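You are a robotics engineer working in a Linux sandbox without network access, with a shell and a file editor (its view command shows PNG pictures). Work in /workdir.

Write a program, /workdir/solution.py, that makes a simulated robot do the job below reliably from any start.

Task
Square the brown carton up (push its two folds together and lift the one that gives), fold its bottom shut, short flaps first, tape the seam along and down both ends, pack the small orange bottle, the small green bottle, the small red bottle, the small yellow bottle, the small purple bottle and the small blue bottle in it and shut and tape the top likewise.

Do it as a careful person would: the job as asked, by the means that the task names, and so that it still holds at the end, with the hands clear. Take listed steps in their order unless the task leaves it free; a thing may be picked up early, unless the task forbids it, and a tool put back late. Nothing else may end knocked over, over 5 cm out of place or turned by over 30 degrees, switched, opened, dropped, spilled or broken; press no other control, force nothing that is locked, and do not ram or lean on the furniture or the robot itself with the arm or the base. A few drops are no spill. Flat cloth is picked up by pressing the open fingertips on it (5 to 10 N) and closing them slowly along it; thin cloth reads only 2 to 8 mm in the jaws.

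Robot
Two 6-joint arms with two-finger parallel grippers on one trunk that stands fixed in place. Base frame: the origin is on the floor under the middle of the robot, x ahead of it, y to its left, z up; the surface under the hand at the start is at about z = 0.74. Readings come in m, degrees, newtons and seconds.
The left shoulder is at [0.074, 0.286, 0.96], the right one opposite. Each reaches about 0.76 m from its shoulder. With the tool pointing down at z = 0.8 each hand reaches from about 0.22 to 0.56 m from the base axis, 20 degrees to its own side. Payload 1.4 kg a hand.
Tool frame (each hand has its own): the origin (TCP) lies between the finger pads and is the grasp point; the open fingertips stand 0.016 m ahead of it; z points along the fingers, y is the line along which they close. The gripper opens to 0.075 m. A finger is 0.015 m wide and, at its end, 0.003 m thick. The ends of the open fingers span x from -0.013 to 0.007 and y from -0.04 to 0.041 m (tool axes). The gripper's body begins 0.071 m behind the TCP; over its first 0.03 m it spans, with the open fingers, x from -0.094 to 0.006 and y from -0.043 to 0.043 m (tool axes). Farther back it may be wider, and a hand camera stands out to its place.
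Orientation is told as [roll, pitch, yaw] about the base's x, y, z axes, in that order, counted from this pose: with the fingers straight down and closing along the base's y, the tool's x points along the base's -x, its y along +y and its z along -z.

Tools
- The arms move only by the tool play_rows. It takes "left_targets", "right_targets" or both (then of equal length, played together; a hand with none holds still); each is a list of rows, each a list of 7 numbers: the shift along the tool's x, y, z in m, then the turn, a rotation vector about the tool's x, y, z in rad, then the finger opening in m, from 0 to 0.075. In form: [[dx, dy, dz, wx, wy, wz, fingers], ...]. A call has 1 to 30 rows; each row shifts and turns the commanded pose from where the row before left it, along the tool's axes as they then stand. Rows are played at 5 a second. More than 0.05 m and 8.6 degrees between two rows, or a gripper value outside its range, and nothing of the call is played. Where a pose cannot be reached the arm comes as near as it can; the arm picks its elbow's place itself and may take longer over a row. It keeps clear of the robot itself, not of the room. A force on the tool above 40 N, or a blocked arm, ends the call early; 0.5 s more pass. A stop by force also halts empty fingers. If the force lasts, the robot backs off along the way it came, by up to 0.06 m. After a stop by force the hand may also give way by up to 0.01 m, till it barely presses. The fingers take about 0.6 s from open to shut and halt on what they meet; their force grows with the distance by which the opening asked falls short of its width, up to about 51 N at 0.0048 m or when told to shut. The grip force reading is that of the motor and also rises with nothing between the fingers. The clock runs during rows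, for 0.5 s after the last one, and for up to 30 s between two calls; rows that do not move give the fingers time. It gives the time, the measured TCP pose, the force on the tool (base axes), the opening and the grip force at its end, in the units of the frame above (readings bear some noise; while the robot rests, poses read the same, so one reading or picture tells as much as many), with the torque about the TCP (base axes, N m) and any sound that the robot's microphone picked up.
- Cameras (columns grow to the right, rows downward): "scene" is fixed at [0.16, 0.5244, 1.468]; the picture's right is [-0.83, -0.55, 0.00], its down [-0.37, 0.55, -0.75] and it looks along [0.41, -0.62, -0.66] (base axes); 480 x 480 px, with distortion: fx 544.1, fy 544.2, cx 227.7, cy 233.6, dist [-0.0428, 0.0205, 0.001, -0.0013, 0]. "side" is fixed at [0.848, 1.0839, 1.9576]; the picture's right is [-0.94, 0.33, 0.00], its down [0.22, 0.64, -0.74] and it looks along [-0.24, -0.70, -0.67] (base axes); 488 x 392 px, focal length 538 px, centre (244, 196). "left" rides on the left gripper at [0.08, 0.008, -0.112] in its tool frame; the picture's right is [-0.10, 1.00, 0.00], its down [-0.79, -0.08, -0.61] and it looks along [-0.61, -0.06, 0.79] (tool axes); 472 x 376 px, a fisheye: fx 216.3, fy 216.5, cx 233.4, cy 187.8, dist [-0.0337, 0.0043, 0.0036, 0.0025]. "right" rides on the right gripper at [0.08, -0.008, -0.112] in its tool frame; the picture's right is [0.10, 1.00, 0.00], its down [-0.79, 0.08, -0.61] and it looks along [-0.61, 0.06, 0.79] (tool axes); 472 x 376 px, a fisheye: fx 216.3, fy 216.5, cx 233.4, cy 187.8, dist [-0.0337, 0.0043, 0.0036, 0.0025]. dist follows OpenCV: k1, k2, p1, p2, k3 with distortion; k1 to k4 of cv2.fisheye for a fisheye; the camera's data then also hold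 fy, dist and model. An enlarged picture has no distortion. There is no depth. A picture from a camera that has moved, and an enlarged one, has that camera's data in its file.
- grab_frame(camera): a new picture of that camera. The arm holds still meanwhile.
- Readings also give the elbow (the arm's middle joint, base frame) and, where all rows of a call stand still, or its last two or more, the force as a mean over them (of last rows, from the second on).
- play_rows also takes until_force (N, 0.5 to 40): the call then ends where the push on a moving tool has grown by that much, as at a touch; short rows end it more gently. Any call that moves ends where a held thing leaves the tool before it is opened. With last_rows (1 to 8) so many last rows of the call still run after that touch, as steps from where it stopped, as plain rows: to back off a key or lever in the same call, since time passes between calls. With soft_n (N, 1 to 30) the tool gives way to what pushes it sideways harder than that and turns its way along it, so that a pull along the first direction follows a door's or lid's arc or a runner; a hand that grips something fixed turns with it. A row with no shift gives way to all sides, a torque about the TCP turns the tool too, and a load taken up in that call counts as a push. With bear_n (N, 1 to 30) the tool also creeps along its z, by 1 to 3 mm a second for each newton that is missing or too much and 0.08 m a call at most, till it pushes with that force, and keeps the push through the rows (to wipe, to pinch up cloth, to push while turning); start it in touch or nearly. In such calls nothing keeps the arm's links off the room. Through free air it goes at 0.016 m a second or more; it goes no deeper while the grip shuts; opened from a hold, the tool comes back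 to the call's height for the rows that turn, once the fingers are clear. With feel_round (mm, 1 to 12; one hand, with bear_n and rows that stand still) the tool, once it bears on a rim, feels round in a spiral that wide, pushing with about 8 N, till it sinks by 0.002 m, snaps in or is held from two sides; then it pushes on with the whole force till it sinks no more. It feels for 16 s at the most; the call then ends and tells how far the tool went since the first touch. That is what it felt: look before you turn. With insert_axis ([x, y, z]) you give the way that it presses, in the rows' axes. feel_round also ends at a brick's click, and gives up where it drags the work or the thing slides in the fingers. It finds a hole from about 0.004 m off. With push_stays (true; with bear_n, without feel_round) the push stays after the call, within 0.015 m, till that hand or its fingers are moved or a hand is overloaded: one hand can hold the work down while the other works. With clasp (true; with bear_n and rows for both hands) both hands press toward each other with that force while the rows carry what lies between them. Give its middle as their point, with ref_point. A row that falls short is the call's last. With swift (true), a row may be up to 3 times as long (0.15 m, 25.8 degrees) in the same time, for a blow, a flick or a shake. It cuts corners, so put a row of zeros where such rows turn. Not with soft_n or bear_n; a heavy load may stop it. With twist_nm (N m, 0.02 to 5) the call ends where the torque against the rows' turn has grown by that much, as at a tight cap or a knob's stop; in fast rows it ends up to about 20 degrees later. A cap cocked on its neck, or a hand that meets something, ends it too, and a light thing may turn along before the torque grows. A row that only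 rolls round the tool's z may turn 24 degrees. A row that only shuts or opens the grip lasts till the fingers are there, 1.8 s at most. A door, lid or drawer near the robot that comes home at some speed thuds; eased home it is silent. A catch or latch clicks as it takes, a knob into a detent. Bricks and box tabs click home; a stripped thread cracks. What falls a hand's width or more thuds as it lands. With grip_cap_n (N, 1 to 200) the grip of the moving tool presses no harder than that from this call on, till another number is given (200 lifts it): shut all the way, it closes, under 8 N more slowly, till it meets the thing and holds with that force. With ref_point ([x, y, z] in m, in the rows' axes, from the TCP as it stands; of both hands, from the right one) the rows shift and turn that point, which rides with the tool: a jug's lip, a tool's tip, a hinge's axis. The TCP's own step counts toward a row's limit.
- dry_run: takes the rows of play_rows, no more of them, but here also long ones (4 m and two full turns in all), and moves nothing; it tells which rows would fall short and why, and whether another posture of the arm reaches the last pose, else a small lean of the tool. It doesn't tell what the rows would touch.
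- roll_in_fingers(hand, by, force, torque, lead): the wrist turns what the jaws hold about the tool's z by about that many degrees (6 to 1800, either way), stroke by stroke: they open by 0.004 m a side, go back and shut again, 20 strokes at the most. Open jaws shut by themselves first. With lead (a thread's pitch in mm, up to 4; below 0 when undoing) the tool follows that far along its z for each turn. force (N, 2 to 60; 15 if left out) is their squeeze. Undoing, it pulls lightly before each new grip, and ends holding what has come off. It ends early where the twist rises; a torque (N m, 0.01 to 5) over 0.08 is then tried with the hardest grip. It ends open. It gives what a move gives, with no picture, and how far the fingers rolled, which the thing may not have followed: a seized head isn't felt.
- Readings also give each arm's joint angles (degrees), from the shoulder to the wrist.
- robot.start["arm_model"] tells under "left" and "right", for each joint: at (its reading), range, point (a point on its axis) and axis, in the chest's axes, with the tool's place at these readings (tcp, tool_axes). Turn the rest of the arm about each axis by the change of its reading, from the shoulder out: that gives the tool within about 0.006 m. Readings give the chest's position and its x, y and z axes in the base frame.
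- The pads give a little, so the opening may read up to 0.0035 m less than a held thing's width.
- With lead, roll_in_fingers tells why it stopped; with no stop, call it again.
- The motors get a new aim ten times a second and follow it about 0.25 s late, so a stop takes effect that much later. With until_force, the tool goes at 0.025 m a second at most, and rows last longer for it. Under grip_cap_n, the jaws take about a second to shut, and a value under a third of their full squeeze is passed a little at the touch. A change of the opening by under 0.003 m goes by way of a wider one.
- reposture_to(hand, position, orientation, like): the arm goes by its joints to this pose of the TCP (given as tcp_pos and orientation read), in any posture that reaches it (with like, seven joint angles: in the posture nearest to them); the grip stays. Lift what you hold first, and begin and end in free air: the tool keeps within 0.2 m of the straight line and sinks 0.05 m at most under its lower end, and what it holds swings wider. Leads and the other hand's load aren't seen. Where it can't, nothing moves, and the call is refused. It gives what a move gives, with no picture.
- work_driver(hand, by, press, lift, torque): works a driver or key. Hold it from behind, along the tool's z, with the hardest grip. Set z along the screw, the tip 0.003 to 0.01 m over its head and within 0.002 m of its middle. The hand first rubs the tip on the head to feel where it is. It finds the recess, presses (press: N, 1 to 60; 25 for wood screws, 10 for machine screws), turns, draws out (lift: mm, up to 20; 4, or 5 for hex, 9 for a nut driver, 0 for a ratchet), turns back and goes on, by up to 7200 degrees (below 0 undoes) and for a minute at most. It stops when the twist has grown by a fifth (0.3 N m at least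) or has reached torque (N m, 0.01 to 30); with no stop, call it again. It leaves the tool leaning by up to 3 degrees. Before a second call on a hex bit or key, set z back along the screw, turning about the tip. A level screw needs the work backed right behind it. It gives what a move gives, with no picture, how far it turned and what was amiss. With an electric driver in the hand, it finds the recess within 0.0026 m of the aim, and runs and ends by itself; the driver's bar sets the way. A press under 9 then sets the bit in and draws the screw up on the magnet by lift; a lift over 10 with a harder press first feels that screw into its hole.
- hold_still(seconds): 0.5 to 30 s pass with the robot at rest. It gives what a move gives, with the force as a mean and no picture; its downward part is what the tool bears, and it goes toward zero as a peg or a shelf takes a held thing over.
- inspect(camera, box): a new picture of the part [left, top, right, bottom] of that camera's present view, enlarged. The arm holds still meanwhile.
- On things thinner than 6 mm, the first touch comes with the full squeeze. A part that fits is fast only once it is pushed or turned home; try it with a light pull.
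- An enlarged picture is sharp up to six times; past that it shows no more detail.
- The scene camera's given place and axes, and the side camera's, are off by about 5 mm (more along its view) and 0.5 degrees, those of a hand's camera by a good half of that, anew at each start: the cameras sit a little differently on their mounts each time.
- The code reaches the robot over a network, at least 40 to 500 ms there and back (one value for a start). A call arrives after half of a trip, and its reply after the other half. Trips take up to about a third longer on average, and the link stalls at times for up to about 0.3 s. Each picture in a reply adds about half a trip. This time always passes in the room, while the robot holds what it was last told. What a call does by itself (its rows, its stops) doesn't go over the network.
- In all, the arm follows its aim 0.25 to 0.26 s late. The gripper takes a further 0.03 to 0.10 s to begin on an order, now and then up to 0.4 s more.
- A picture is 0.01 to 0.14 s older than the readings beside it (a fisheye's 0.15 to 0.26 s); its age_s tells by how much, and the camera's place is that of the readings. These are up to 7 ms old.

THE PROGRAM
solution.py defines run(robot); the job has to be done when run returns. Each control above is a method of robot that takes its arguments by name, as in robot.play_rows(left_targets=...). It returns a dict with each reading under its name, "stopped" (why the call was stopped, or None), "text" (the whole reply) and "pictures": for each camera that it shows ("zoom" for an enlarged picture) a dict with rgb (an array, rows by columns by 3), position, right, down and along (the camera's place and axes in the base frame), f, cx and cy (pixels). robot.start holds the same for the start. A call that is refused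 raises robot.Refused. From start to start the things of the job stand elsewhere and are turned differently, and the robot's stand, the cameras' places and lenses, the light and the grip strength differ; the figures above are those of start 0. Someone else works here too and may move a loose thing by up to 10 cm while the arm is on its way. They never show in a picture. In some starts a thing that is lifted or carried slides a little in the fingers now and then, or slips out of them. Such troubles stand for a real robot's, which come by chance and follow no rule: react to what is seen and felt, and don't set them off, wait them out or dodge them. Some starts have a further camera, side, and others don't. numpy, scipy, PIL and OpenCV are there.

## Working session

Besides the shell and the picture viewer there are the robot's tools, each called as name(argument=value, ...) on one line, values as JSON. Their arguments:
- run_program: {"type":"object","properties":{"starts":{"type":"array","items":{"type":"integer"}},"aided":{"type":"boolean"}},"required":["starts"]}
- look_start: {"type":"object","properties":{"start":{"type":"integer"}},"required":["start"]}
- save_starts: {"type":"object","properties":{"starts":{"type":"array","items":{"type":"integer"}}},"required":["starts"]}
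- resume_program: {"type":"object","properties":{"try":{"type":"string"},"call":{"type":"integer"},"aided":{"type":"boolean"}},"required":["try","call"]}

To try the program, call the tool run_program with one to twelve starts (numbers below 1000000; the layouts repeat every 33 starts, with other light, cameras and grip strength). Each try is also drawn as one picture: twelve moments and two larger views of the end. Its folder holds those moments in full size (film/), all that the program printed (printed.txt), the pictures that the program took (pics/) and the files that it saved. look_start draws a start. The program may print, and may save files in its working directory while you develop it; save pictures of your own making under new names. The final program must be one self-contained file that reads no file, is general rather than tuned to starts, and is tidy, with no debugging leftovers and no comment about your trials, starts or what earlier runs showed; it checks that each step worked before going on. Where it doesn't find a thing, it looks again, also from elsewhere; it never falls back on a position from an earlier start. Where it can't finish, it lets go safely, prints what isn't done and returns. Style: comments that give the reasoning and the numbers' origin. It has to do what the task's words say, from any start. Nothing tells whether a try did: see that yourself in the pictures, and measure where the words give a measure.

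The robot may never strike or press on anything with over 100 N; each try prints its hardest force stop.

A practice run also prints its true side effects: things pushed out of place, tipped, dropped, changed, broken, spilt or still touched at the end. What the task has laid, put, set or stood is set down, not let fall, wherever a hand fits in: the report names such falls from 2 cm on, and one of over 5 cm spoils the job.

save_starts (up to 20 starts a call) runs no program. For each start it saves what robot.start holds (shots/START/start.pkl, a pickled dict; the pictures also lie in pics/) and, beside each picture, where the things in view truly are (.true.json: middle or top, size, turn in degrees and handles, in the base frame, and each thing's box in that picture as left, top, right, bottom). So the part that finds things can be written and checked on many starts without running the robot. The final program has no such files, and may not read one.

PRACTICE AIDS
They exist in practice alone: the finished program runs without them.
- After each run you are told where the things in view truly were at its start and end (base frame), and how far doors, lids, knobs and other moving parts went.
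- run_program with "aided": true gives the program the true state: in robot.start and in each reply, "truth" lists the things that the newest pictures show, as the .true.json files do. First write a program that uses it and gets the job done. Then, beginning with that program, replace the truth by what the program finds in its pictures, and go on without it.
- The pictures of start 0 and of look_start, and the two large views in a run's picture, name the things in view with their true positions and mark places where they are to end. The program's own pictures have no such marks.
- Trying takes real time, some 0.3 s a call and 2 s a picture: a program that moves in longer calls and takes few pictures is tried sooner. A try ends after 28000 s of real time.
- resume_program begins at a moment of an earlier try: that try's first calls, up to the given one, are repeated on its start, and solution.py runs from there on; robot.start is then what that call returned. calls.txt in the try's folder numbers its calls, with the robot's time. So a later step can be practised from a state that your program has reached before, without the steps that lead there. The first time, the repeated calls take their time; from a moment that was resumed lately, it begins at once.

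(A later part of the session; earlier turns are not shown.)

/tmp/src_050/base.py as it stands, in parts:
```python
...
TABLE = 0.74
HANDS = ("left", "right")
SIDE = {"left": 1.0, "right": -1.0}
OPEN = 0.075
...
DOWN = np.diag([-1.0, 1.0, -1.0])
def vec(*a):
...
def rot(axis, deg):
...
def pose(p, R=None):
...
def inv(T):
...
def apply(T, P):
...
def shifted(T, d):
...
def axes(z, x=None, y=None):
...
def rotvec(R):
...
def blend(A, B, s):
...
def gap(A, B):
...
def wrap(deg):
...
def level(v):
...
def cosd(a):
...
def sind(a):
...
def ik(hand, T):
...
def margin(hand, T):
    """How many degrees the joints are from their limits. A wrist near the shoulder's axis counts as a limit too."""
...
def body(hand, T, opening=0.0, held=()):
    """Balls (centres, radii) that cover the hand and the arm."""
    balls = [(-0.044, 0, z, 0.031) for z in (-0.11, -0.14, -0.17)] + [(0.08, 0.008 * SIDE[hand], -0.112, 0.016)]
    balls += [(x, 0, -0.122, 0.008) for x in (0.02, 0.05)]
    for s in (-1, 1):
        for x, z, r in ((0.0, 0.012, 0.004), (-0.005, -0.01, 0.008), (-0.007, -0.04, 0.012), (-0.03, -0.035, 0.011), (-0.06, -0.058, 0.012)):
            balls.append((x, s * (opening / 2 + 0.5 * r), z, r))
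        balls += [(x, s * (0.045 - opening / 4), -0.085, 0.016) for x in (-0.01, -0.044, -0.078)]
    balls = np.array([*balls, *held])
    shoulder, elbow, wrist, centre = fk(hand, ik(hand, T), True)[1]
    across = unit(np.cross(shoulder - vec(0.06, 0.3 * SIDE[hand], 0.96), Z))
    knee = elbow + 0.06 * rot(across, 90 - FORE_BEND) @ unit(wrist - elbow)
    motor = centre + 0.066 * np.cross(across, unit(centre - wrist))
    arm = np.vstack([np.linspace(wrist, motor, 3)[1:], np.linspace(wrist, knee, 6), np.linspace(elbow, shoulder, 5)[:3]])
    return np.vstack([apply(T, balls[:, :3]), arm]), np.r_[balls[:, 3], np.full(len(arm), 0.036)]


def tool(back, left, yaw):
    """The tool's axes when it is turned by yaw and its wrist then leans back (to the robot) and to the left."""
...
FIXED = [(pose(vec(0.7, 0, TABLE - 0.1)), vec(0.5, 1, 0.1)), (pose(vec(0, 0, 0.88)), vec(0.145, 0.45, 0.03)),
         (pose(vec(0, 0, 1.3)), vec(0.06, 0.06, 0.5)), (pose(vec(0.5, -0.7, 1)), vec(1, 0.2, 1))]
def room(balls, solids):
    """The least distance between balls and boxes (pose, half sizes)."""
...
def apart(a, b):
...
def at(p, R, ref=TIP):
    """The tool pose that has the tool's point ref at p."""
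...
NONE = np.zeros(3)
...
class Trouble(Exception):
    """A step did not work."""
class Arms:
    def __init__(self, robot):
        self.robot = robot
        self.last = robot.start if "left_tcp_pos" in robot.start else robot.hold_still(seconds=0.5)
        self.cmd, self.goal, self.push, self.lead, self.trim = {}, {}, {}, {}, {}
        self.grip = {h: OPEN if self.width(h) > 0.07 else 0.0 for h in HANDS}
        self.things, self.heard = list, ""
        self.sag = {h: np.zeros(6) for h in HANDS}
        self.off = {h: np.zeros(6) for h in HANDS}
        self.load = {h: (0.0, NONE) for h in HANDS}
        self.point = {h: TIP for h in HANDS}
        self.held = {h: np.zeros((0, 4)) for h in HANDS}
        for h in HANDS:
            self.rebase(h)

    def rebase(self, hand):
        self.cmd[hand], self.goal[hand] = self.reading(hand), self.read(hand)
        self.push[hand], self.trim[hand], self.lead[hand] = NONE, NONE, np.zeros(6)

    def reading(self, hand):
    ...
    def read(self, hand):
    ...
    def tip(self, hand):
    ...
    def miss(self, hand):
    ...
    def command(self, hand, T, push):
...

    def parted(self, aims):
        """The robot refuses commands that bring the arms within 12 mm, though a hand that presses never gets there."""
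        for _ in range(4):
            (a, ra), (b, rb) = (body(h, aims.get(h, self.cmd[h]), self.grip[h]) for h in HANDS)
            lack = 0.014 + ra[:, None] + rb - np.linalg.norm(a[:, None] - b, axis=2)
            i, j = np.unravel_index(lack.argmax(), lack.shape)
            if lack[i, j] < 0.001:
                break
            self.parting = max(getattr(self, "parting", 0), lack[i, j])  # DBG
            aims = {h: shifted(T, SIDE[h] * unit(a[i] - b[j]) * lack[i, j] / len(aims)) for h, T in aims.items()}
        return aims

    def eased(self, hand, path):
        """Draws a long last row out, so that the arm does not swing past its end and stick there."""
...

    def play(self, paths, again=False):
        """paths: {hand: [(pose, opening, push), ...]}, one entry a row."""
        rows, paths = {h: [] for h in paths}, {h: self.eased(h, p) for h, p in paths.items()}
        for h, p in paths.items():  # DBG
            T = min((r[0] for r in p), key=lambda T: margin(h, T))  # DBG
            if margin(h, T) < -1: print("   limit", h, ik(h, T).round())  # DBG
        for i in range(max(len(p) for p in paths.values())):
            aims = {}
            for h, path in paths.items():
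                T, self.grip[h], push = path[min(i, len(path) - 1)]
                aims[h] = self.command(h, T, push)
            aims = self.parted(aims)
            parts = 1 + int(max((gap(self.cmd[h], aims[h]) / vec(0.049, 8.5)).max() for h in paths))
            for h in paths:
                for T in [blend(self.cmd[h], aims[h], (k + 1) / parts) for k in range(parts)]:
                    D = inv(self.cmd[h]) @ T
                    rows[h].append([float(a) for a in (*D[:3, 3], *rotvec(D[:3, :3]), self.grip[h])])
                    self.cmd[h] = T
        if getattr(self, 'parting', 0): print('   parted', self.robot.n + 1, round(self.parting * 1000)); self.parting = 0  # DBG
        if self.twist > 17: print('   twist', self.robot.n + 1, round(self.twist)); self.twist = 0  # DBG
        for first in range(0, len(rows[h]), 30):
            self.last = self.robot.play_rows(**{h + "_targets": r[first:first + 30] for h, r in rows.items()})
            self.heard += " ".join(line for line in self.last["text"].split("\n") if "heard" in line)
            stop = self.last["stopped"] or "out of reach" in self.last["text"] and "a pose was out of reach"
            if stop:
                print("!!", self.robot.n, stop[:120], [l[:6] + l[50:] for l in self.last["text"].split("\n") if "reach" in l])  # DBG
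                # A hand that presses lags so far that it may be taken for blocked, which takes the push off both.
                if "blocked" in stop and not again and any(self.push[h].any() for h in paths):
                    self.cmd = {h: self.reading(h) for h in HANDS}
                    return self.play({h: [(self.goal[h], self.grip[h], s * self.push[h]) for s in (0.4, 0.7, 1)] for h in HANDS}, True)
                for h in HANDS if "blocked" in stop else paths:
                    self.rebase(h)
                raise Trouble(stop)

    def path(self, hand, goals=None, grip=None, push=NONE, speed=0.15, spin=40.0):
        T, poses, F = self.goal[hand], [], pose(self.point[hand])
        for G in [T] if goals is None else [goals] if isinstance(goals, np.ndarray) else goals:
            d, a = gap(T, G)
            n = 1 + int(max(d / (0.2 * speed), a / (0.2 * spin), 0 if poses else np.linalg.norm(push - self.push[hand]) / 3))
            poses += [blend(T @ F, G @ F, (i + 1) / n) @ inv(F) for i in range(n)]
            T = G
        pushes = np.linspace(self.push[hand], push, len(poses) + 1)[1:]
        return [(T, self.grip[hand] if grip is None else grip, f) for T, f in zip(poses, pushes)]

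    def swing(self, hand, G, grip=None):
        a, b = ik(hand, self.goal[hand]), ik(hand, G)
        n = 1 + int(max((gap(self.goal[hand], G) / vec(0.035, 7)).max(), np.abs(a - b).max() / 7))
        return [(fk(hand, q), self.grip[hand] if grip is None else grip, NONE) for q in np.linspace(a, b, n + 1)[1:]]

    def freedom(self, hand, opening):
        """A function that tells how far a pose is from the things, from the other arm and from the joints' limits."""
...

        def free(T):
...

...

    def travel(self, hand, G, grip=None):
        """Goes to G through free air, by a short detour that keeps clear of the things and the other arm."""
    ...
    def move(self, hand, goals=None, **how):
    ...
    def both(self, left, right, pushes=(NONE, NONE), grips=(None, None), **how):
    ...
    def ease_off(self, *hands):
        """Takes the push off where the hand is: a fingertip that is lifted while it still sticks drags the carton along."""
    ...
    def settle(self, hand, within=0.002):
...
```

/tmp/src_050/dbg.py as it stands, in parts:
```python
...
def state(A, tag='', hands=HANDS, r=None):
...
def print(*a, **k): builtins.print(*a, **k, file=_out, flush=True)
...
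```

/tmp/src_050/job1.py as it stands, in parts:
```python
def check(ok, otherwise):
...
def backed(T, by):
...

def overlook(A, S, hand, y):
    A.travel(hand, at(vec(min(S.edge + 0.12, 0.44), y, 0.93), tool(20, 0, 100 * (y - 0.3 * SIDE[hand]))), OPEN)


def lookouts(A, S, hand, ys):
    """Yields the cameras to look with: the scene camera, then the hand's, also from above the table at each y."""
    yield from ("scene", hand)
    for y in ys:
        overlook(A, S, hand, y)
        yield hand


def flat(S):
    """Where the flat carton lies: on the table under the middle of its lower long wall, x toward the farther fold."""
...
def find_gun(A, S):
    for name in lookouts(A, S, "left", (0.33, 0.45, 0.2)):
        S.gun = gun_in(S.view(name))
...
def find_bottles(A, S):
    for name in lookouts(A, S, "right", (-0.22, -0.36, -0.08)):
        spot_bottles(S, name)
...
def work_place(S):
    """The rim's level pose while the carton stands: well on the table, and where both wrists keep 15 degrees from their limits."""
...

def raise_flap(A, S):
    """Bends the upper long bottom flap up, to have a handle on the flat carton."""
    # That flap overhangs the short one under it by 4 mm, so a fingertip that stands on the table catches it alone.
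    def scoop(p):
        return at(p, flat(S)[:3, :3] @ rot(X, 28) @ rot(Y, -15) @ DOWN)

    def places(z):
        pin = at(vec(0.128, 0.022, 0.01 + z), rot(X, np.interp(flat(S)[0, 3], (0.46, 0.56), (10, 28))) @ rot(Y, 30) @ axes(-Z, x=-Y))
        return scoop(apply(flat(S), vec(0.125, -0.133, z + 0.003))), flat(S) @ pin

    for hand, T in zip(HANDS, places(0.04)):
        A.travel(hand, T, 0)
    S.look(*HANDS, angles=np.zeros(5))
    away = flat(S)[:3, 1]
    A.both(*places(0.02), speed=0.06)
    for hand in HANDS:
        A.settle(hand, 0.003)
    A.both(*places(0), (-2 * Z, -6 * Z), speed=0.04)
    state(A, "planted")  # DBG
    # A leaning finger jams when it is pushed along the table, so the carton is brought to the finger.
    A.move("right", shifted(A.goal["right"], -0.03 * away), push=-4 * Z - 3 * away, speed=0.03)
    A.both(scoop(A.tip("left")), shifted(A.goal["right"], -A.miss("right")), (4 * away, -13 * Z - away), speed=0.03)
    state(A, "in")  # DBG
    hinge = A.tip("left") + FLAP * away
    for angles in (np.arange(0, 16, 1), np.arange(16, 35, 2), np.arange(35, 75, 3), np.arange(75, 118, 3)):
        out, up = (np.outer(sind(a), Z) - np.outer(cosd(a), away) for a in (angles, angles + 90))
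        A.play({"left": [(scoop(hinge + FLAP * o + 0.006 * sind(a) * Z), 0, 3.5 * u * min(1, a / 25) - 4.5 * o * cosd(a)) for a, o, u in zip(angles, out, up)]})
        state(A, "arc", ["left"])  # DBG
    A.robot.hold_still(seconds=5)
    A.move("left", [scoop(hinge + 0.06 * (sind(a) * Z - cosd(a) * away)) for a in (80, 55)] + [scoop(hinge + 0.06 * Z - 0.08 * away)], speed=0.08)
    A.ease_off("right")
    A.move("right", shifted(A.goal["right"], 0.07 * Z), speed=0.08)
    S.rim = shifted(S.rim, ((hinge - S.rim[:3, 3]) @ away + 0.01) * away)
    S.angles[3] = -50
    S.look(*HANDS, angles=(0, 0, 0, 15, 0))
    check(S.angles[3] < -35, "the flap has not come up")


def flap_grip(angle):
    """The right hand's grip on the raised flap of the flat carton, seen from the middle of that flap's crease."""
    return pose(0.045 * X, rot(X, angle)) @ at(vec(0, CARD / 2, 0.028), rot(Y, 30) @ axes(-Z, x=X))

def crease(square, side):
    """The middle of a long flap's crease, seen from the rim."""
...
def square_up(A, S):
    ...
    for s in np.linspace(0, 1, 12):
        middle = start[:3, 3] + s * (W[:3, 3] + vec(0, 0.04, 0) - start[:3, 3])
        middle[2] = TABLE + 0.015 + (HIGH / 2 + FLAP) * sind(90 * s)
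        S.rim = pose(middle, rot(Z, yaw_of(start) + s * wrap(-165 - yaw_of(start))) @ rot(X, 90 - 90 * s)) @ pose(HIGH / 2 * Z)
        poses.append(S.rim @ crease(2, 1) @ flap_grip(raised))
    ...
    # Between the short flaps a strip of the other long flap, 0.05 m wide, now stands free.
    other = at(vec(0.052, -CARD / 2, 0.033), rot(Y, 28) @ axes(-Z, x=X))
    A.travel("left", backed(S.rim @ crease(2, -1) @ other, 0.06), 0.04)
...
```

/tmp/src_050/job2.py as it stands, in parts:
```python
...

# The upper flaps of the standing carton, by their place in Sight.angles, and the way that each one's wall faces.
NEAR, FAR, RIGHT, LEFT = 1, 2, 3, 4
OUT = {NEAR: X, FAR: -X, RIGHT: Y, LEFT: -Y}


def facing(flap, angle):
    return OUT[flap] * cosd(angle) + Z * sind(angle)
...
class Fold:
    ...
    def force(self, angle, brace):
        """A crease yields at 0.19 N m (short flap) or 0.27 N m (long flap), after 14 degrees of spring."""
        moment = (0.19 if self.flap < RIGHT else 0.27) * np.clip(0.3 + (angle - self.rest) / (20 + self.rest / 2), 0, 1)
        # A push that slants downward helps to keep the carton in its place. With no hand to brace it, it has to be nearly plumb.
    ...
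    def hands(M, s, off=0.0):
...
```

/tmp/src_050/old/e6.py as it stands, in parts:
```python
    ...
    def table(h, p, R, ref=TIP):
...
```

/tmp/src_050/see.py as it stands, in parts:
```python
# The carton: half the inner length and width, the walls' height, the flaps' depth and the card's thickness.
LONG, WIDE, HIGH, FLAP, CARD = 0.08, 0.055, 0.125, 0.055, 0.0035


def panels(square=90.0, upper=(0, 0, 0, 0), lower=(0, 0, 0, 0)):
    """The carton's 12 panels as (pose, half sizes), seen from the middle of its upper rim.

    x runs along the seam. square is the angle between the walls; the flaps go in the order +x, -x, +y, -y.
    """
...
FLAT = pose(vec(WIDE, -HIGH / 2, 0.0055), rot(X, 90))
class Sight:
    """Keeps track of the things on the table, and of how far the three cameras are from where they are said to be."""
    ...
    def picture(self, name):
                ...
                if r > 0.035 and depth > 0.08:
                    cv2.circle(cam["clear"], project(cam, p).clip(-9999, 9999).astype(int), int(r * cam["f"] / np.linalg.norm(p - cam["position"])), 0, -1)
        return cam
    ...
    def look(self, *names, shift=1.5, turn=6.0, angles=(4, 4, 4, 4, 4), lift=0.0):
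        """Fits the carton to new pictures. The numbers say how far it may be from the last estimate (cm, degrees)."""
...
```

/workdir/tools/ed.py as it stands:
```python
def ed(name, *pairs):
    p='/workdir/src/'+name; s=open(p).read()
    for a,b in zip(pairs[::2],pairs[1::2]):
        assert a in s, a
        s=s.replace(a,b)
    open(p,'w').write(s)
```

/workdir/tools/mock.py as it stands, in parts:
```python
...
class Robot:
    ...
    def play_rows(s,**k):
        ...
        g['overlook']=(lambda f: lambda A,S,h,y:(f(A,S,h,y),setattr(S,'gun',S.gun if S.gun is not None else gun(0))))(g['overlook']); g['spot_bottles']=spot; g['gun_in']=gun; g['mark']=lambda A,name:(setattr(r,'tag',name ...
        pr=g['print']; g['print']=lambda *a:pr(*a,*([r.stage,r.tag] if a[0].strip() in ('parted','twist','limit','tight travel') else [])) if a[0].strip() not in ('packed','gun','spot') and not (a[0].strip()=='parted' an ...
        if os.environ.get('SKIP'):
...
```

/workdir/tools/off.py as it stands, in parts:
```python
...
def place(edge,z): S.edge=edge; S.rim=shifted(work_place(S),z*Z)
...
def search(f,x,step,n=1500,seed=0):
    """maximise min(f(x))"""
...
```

```bash
cd /workdir/tools; python3 - <<'E'
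from ed import ed
ed('base.py','''    return np.vstack([apply(T, balls[:, :3]), arm]), np.r_[balls[:, 3], np.full(len(arm), 0.036)]''',
'''    return np.vstack([apply(T, balls[:, :3]), arm]), np.r_[balls[:, 3], 0.036, 0.036, np.linspace(0.036, 0.07, 6), np.full(3, 0.06)]''',
'''    def parted(self, aims):
        """The robot refuses commands that bring the arms within 12 mm, though a hand that presses never gets there."""
        for _ in range(4):
            (a, ra), (b, rb) = (body(h, aims.get(h, self.cmd[h]), self.grip[h]) for h in HANDS)
            lack = 0.014 + ra[:, None] + rb - np.linalg.norm(a[:, None] - b, axis=2)
''','''    def parted(self, aims, least):
        """The aims, moved apart to this gap, and the gap that they have."""
        for _ in range(4):
            (a, ra), (b, rb) = (body(h, aims.get(h, self.cmd[h]), self.grip[h]) for h in HANDS)
            lack = least + ra[:, None] + rb - np.linalg.norm(a[:, None] - b, axis=2)
''','''        return aims

''','''        return aims, least - lack[i, j]

    def rows(self, steps, least):
        """The rows for as many steps as fit into one call, the commands at their end, the steps left, and the arms' least gap."""
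        rows, cmd, nearest = {h + "_targets": [] for h in steps[0][0]}, dict(self.cmd), 1.0
        for i, (aims, openings) in enumerate(steps):
            aims, between = self.parted(aims, least)
            parts, nearest = 1 + int(max((gap(cmd[h], aims[h]) / vec(0.049, 8.5)).max() for h in aims)), min(nearest, between)
            if parts + max(map(len, rows.values())) > 30:
                return rows, cmd, steps[i:], nearest
            for h in aims:
                for T in [blend(cmd[h], aims[h], (k + 1) / parts) for k in range(parts)]:
                    D, cmd[h] = inv(cmd[h]) @ T, T
                    rows[h + "_targets"].append([float(a) for a in (*D[:3, 3], *rotvec(D[:3, :3]), openings[h])])
        return rows, cmd, [], nearest

''')
s=open('/workdir/src/base.py').read(); a=s.index('    def play(self'); b=s.index('    def path(self')
s=s[:a]+'''    def play(self, paths, again=False):
        """paths: {hand: [(pose, opening, push), ...]}, one entry a row."""
        paths, steps, least = {h: self.eased(h, p) for h, p in paths.items()}, [], 0.004
        for h, p in paths.items():  # DBG
            T = min((r[0] for r in p), key=lambda T: margin(h, T))  # DBG
            if margin(h, T) < -1: print("   limit", h, ik(h, T).round())  # DBG
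        for i in range(max(map(len, paths.values()))):
            row = {h: path[min(i, len(path) - 1)] for h, path in paths.items()}
            self.grip.update({h: opening for h, (_, opening, _) in row.items()})
            steps.append(({h: self.command(h, T, push) for h, (T, _, push) in row.items()}, dict(self.grip)))
        if self.twist > 17: print('   twist', self.robot.n + 1, round(self.twist)); self.twist = 0  # DBG
        while steps:
            rows, cmd, later, nearest = self.rows(steps, least)
            # The robot keeps the commanded poses apart, though a hand that presses never gets to its own.
            if nearest < 0.035 and least < 0.05 and "other arm" in self.robot.dry_run(**rows)["text"]:
                least = max(least, nearest) + 0.007
                continue
            if getattr(self, 'parting', 0): print('   parted', self.robot.n + 1, round(self.parting * 1000), round(least * 1000)); self.parting = 0  # DBG
            self.last, self.cmd, steps = self.robot.play_rows(**rows), cmd, later
            self.heard += " ".join(line for line in self.last["text"].split("\\n") if "heard" in line)
            stop = self.last["stopped"]
            if stop or "out of reach" in self.last["text"]: print("!!", self.robot.n, (stop or "")[:120], [l[:6] + l[50:] for l in self.last["text"].split("\\n") if "reach" in l])  # DBG
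            if stop:
                # A stop takes the push off both hands. One that presses lags so far that it may be taken for blocked.
                if "blocked" in stop and not again and any(self.push[h].any() for h in paths):
                    self.cmd = {h: self.reading(h) for h in HANDS}
                    return self.play({h: [(self.goal[h], self.grip[h], s * self.push[h]) for s in (0.4, 0.7, 1)] for h in HANDS}, True)
                self.rebase(*HANDS)
                raise Trouble(stop.split("): ")[-1].split(";")[0])
            if "out of reach" in self.last["text"]:
                pushes = dict(self.push)
                self.rebase(*paths)
                self.cmd.update({h: self.command(h, self.goal[h], pushes[h]) for h in paths})
                raise Trouble("a pose was out of reach")

'''+s[b:]
open('/workdir/src/base.py','w').write(s)
ed('base.py','''        for h in HANDS:
            self.rebase(h)

    def rebase(self, hand):
        self.cmd[hand], self.goal[hand] = self.reading(hand), self.read(hand)
        self.push[hand], self.trim[hand], self.lead[hand] = NONE, NONE, np.zeros(6)
''','''        self.rebase(*HANDS)

    def rebase(self, *hands):
        for h in hands:
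            self.cmd[h], self.goal[h] = self.reading(h), self.read(h)
            self.push[h], self.trim[h], self.lead[h] = NONE, NONE, np.zeros(6)
''')
s=open('/workdir/src/base.py').read(); a=s.index('    def swing(self'); b=s.index('    def freedom(self'); open('/workdir/src/base.py','w').write(s[:a]+s[b:])
ed('see.py','int(r * cam["f"]','int(0.036 * cam["f"]')
E
./dev; cat > /tmp/a.py <<'E'
import sys
exec(open('/workdir/tools/off.py').read())
def f(x):
    out=[]
    def fg(angle): return pose(x[0]/1000*X, rot(X, angle)) @ at(vec(0, CARD / 2, 0.028), rot(Y, x[1]) @ axes(-Z, x=X))
    other = at(vec(0.052, -CARD / 2, 0.033), rot(Y, x[2]) @ axes(-Z, x=X))
    for edge,raised in ((.25,-52),(.40,-52),(.25,-64)):
        place(edge,.925); end=S.rim; W=work_place(S)
        F=pose(vec(max(.48,edge+.145),.07,TABLE),rot(Z,-92))@pose(-WIDE*X)@FLAT
        T0=F@crease(2,1)@fg(raised)
        K0=pose(W[:3,3]+vec(x[4]/1000,x[5]/1000,.925),rot(Z,x[3])); v=[]
        for a in (2,20,50,90,135):
            K=blend(K0,end,min(a/90,1)); TL,TR=K@crease(a,-1)@other,K@crease(a,1)@fg(raised)
            if a==2: TB=backed(TL,.06); first=apart(body('left',TB,.04),body('right',TR))
            v.append([min(first,apart(body('left',TL,.04*(a==2)),body('right',TR)))*1000-22,min(margin('left',TL),margin('left',TB)+5)+8,margin('right',TR)+5,room(body('right',TR),FIXED[1:])*1000-15])
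        TS=end@crease(90,1)@fg(12)
        out.append([*np.min(v,0),margin('right',backed(T0,.06))+5,room(body('right',T0,.04),FIXED[:1])*1000+10,margin('right',TS)+8])
    return [*np.min(out,0),20+2*(55-x[0]),20+(x[4]+15),20+(70-x[5]),20+2*(x[2]-22)]
x0=[45,30,28,-165,0,40]; print(np.round(f(np.array(x0,float))))
search(f,x0,vec(8,10,8,12,15,20),500)
E
python3 /tmp/a.py
```

```text
[27. 12. 31. 55. 33. 26. 50. 40. 35. 50. 32.]
[  49.891   42.414   39.118 -158.089   32.706   47.221] [25. 22. 38. 71. 25. 25. 70. 30. 68. 43. 54.]
```

```bash
cd /workdir/tools; python3 - <<'E'
from ed import ed
ed('job1.py','pose(0.045 * X, rot(X, angle)) @ at(vec(0, CARD / 2, 0.028), rot(Y, 30)','pose(0.047 * X, rot(X, angle)) @ at(vec(0, CARD / 2, 0.028), rot(Y, 38)',
'vec(0.052, -CARD / 2, 0.033), rot(Y, 28)','vec(0.047, -CARD / 2, 0.033), rot(Y, 36)','vec(0, 0.04, 0) - start','vec(0.025, 0.045, 0) - start','wrap(-165 - yaw_of','wrap(-160 - yaw_of',
'''def overlook(A, S, hand, y):
    A.travel(hand, at(vec(min(S.edge + 0.12, 0.44), y, 0.93), tool(20, 0, 100 * (y - 0.3 * SIDE[hand]))), OPEN)


def lookouts(A, S, hand, ys):
    """Yields the cameras to look with: the scene camera, then the hand's, also from above the table at each y."""
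    yield from ("scene", hand)
    for y in ys:
        overlook(A, S, hand, y)
        yield hand
''','''def overlook(A, S, hand, y, lean=20):
    """Holds the hand's camera over the table. It looks 37 degrees ahead of the fingers, so only an upright hand sees the near edge."""
    A.travel(hand, at(vec(min(S.edge + 0.08, 0.4) + 0.002 * lean, y, 0.94), tool(lean, 0, 100 * (y - 0.3 * SIDE[hand]))), OPEN)


def lookouts(A, S, hand, ys):
    """Yields the cameras to look with: the scene camera and the hand's, again and again from other places."""
    yield from ("scene", hand)
    for y, lean in zip(ys, (3, 30, 30, 3)):
        overlook(A, S, hand, y, lean)
        yield from ("scene", hand)
''','(0.33, 0.45, 0.2)','(0.3, 0.4, 0.15, 0.1)','(-0.22, -0.36, -0.08)','(-0.33, -0.28, -0.1, -0.12)')
s=open('/workdir/src/job1.py').read(); a=s.index('def raise_flap'); b=s.index('def flap_grip')
s=s[:a]+'''def raise_flap(A, S):
    """Bends the upper long bottom flap up, to have a handle on the flat carton."""
    def scoop(p):
        return at(p, flat(S)[:3, :3] @ rot(X, 28) @ rot(Y, -15) @ DOWN)

    def pin(z):
        return flat(S) @ at(vec(0.128, 0.026, 0.01 + z), rot(X, np.interp(flat(S)[0, 3], (0.46, 0.56), (8, 28))) @ rot(Y, 32) @ axes(-Z, x=-Y))

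    def hook(angle, back=0.0, up=0.0):
        """The fingertip just before the flap's edge and a centimetre under it."""
        return scoop(apply(flat(S), vec(0.125, -HIGH / 2 - FLAP * cosd(angle) - back, (FLAP - 0.005) * sind(angle) + up)))

    def lift(angle):
        """The push that overcomes the crease. It is no steeper than the fingertip's friction allows."""
        slope = np.clip(90 - angle, 0, min(42, 2 * angle))
        return LONG_CREASE / FLAP / max(sind(angle + slope), 0.9) * (cosd(slope) * flat(S)[:3, 1] + sind(slope) * Z)

    def arc(poses, angles):
        A.play({"left": [(T, 0, lift(a)) for T, a in zip(poses, angles)], "right": [(A.goal["right"], 0, -13 * Z - 0.7 * level(lift(a))) for a in angles]})

    angle = -S.angles[RIGHT]
    A.travel("left", hook(angle, 0.016, 0.04), 0)
    A.travel("right", pin(0.04), 0)
    S.look(*HANDS, angles=(0, 0, 0, angle / 10, 0))
    A.both(hook(angle, 0.016, 0.02 * (angle < 15)), pin(0.02), speed=0.06)
    for hand in HANDS:
        A.settle(hand, 0.003)
    if angle < 15:
        # That flap overhangs the short one under it by 4 mm, so a fingertip that stands on the table catches it alone.
        A.both(hook(0, 0.016, 0.003), pin(0), (-2 * Z, -6 * Z), speed=0.04)
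        state(A, "planted")  # DBG
        # A leaning finger jams when it is pushed along the table, so the carton is brought to the finger.
        away = flat(S)[:3, 1]
        A.move("right", shifted(A.goal["right"], -0.03 * away), push=-4 * Z - 3 * away, speed=0.03)
        A.both(scoop(A.tip("left")), shifted(A.goal["right"], -A.miss("right")), (4 * away, -13 * Z - away), speed=0.03)
        state(A, "in")  # DBG
        angles = np.r_[0:16, 16:33:2]
        arc([shifted(A.goal["left"], FLAP * (sind(a) * Z + (1 - cosd(a)) * away)) for a in angles], 0.7 * angles)
        S.rim, angle = shifted(S.rim, -0.008 * away), 22
    else:
        A.move("right", pin(0), push=-13 * Z, speed=0.04)
    # The flap stays well behind the hand, and the fingertip would go over its edge, so the hand looks after each part of the arc.
    for _ in range(9):
        S.angles[RIGHT] = -angle
        S.look("left", shift=1, turn=3, angles=(0, 0, 0, 12, 0))
        state(A, "arc")  # DBG
        if S.angles[RIGHT] < -102:
            break
        angles = np.linspace(-S.angles[RIGHT], min(15 - 1.25 * S.angles[RIGHT], 114), 9)[2:]
        arc([hook(a) for a in angles], angles - 4)
        angle = angles[-1] - 6
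    A.robot.hold_still(seconds=6)
    A.play({"left": [(hook(a), 0, lift(a) * (a - 60) / 60) for a in range(100, 59, -8)], "right": A.path("right", push=-8 * Z)})
    A.move("left", hook(60, 0.03, 0.03), speed=0.08)
    A.ease_off("right")
    A.move("right", shifted(A.goal["right"], 0.07 * Z), speed=0.08)
    S.angles[RIGHT] *= 0.55
    S.look(*HANDS, angles=(0, 0, 0, 15, 0))
    check(S.angles[RIGHT] < -50, "the flap has not come up")


'''+s[b:]
s=s.replace('S.angles[3]','S.angles[RIGHT]')
open('/workdir/src/job1.py','w').write(s)
ed('job2.py','''# The upper flaps of the standing carton, by their place in Sight.angles, and the way that each one's wall faces.
NEAR, FAR, RIGHT, LEFT = 1, 2, 3, 4
OUT = {NEAR: X, FAR: -X, RIGHT: Y, LEFT: -Y}


''','','''        """A crease yields at 0.19 N m (short flap) or 0.27 N m (long flap), after 14 degrees of spring."""
        moment = (0.19 if self.flap < RIGHT else 0.27)''','''        moment = (SHORT_CREASE if self.flap < RIGHT else LONG_CREASE)''')
ed('see.py','''0.055, 0.0035
''','''0.055, 0.0035
# The moments (N m) at which a flap's crease yields, from the push that folds it. Let go, a flap springs back by nearly half.
SHORT_CREASE, LONG_CREASE = 0.19, 0.27
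# The upper flaps of the standing carton, by their place in Sight.angles, and the way that each one's wall faces.
NEAR, FAR, RIGHT, LEFT = 1, 2, 3, 4
OUT = {NEAR: X, FAR: -X, RIGHT: Y, LEFT: -Y}
''')
E
sed -i "s/and not (a\[0\].strip()=='parted' and a\[2\]<7)//" mock.py; ./dev 5; ./mm 3 7
```

```text
   call 55 after 2lay_ready: arms, plate, things [ 7. 79. 28.]
0surv(24 12) 1make(37 31) 2lay_(39 47) 3rais(52 47) 4squa(8 30)
mock 3 ok 223 s 121 calls, cpu 25
   call 73 after down: arms, plate, things [496.  31. -12.]
   twist 100 20 3raise_flap in
   call 101 after in: arms, plate, things [  5.  58. 131.]
   twist 103 18 3raise_flap arc
   parted 104 5 4 3raise_flap arc
   call 104 after arc: arms, plate, things [  4.  58. 128.]
   twist 106 18 3raise_flap arc
   twist 109 19 3raise_flap arc
   twist 112 19 3raise_flap arc
   call 113 after arc: arms, plate, things [  5.  58. 131.]
   call 117 after arc: arms, plate, things [  7.  58. 132.]
0surv(99 99) 1make(37 24) 2lay_(38 38) 3rais(62 42) 4squa(4 29)
mock 7 ok 275 s 138 calls, cpu 33
```

```bash
cd /workdir; ls; wc -l src/*.py
```

```text
__pycache__
pics
runs
shots
solution.py
src
start0
tools
v
  469 src/base.py
  105 src/dbg.py
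   13 src/devrun.py
   37 src/gun.py
  399 src/job1.py
  365 src/job2.py
  309 src/see.py
 1697 total
```

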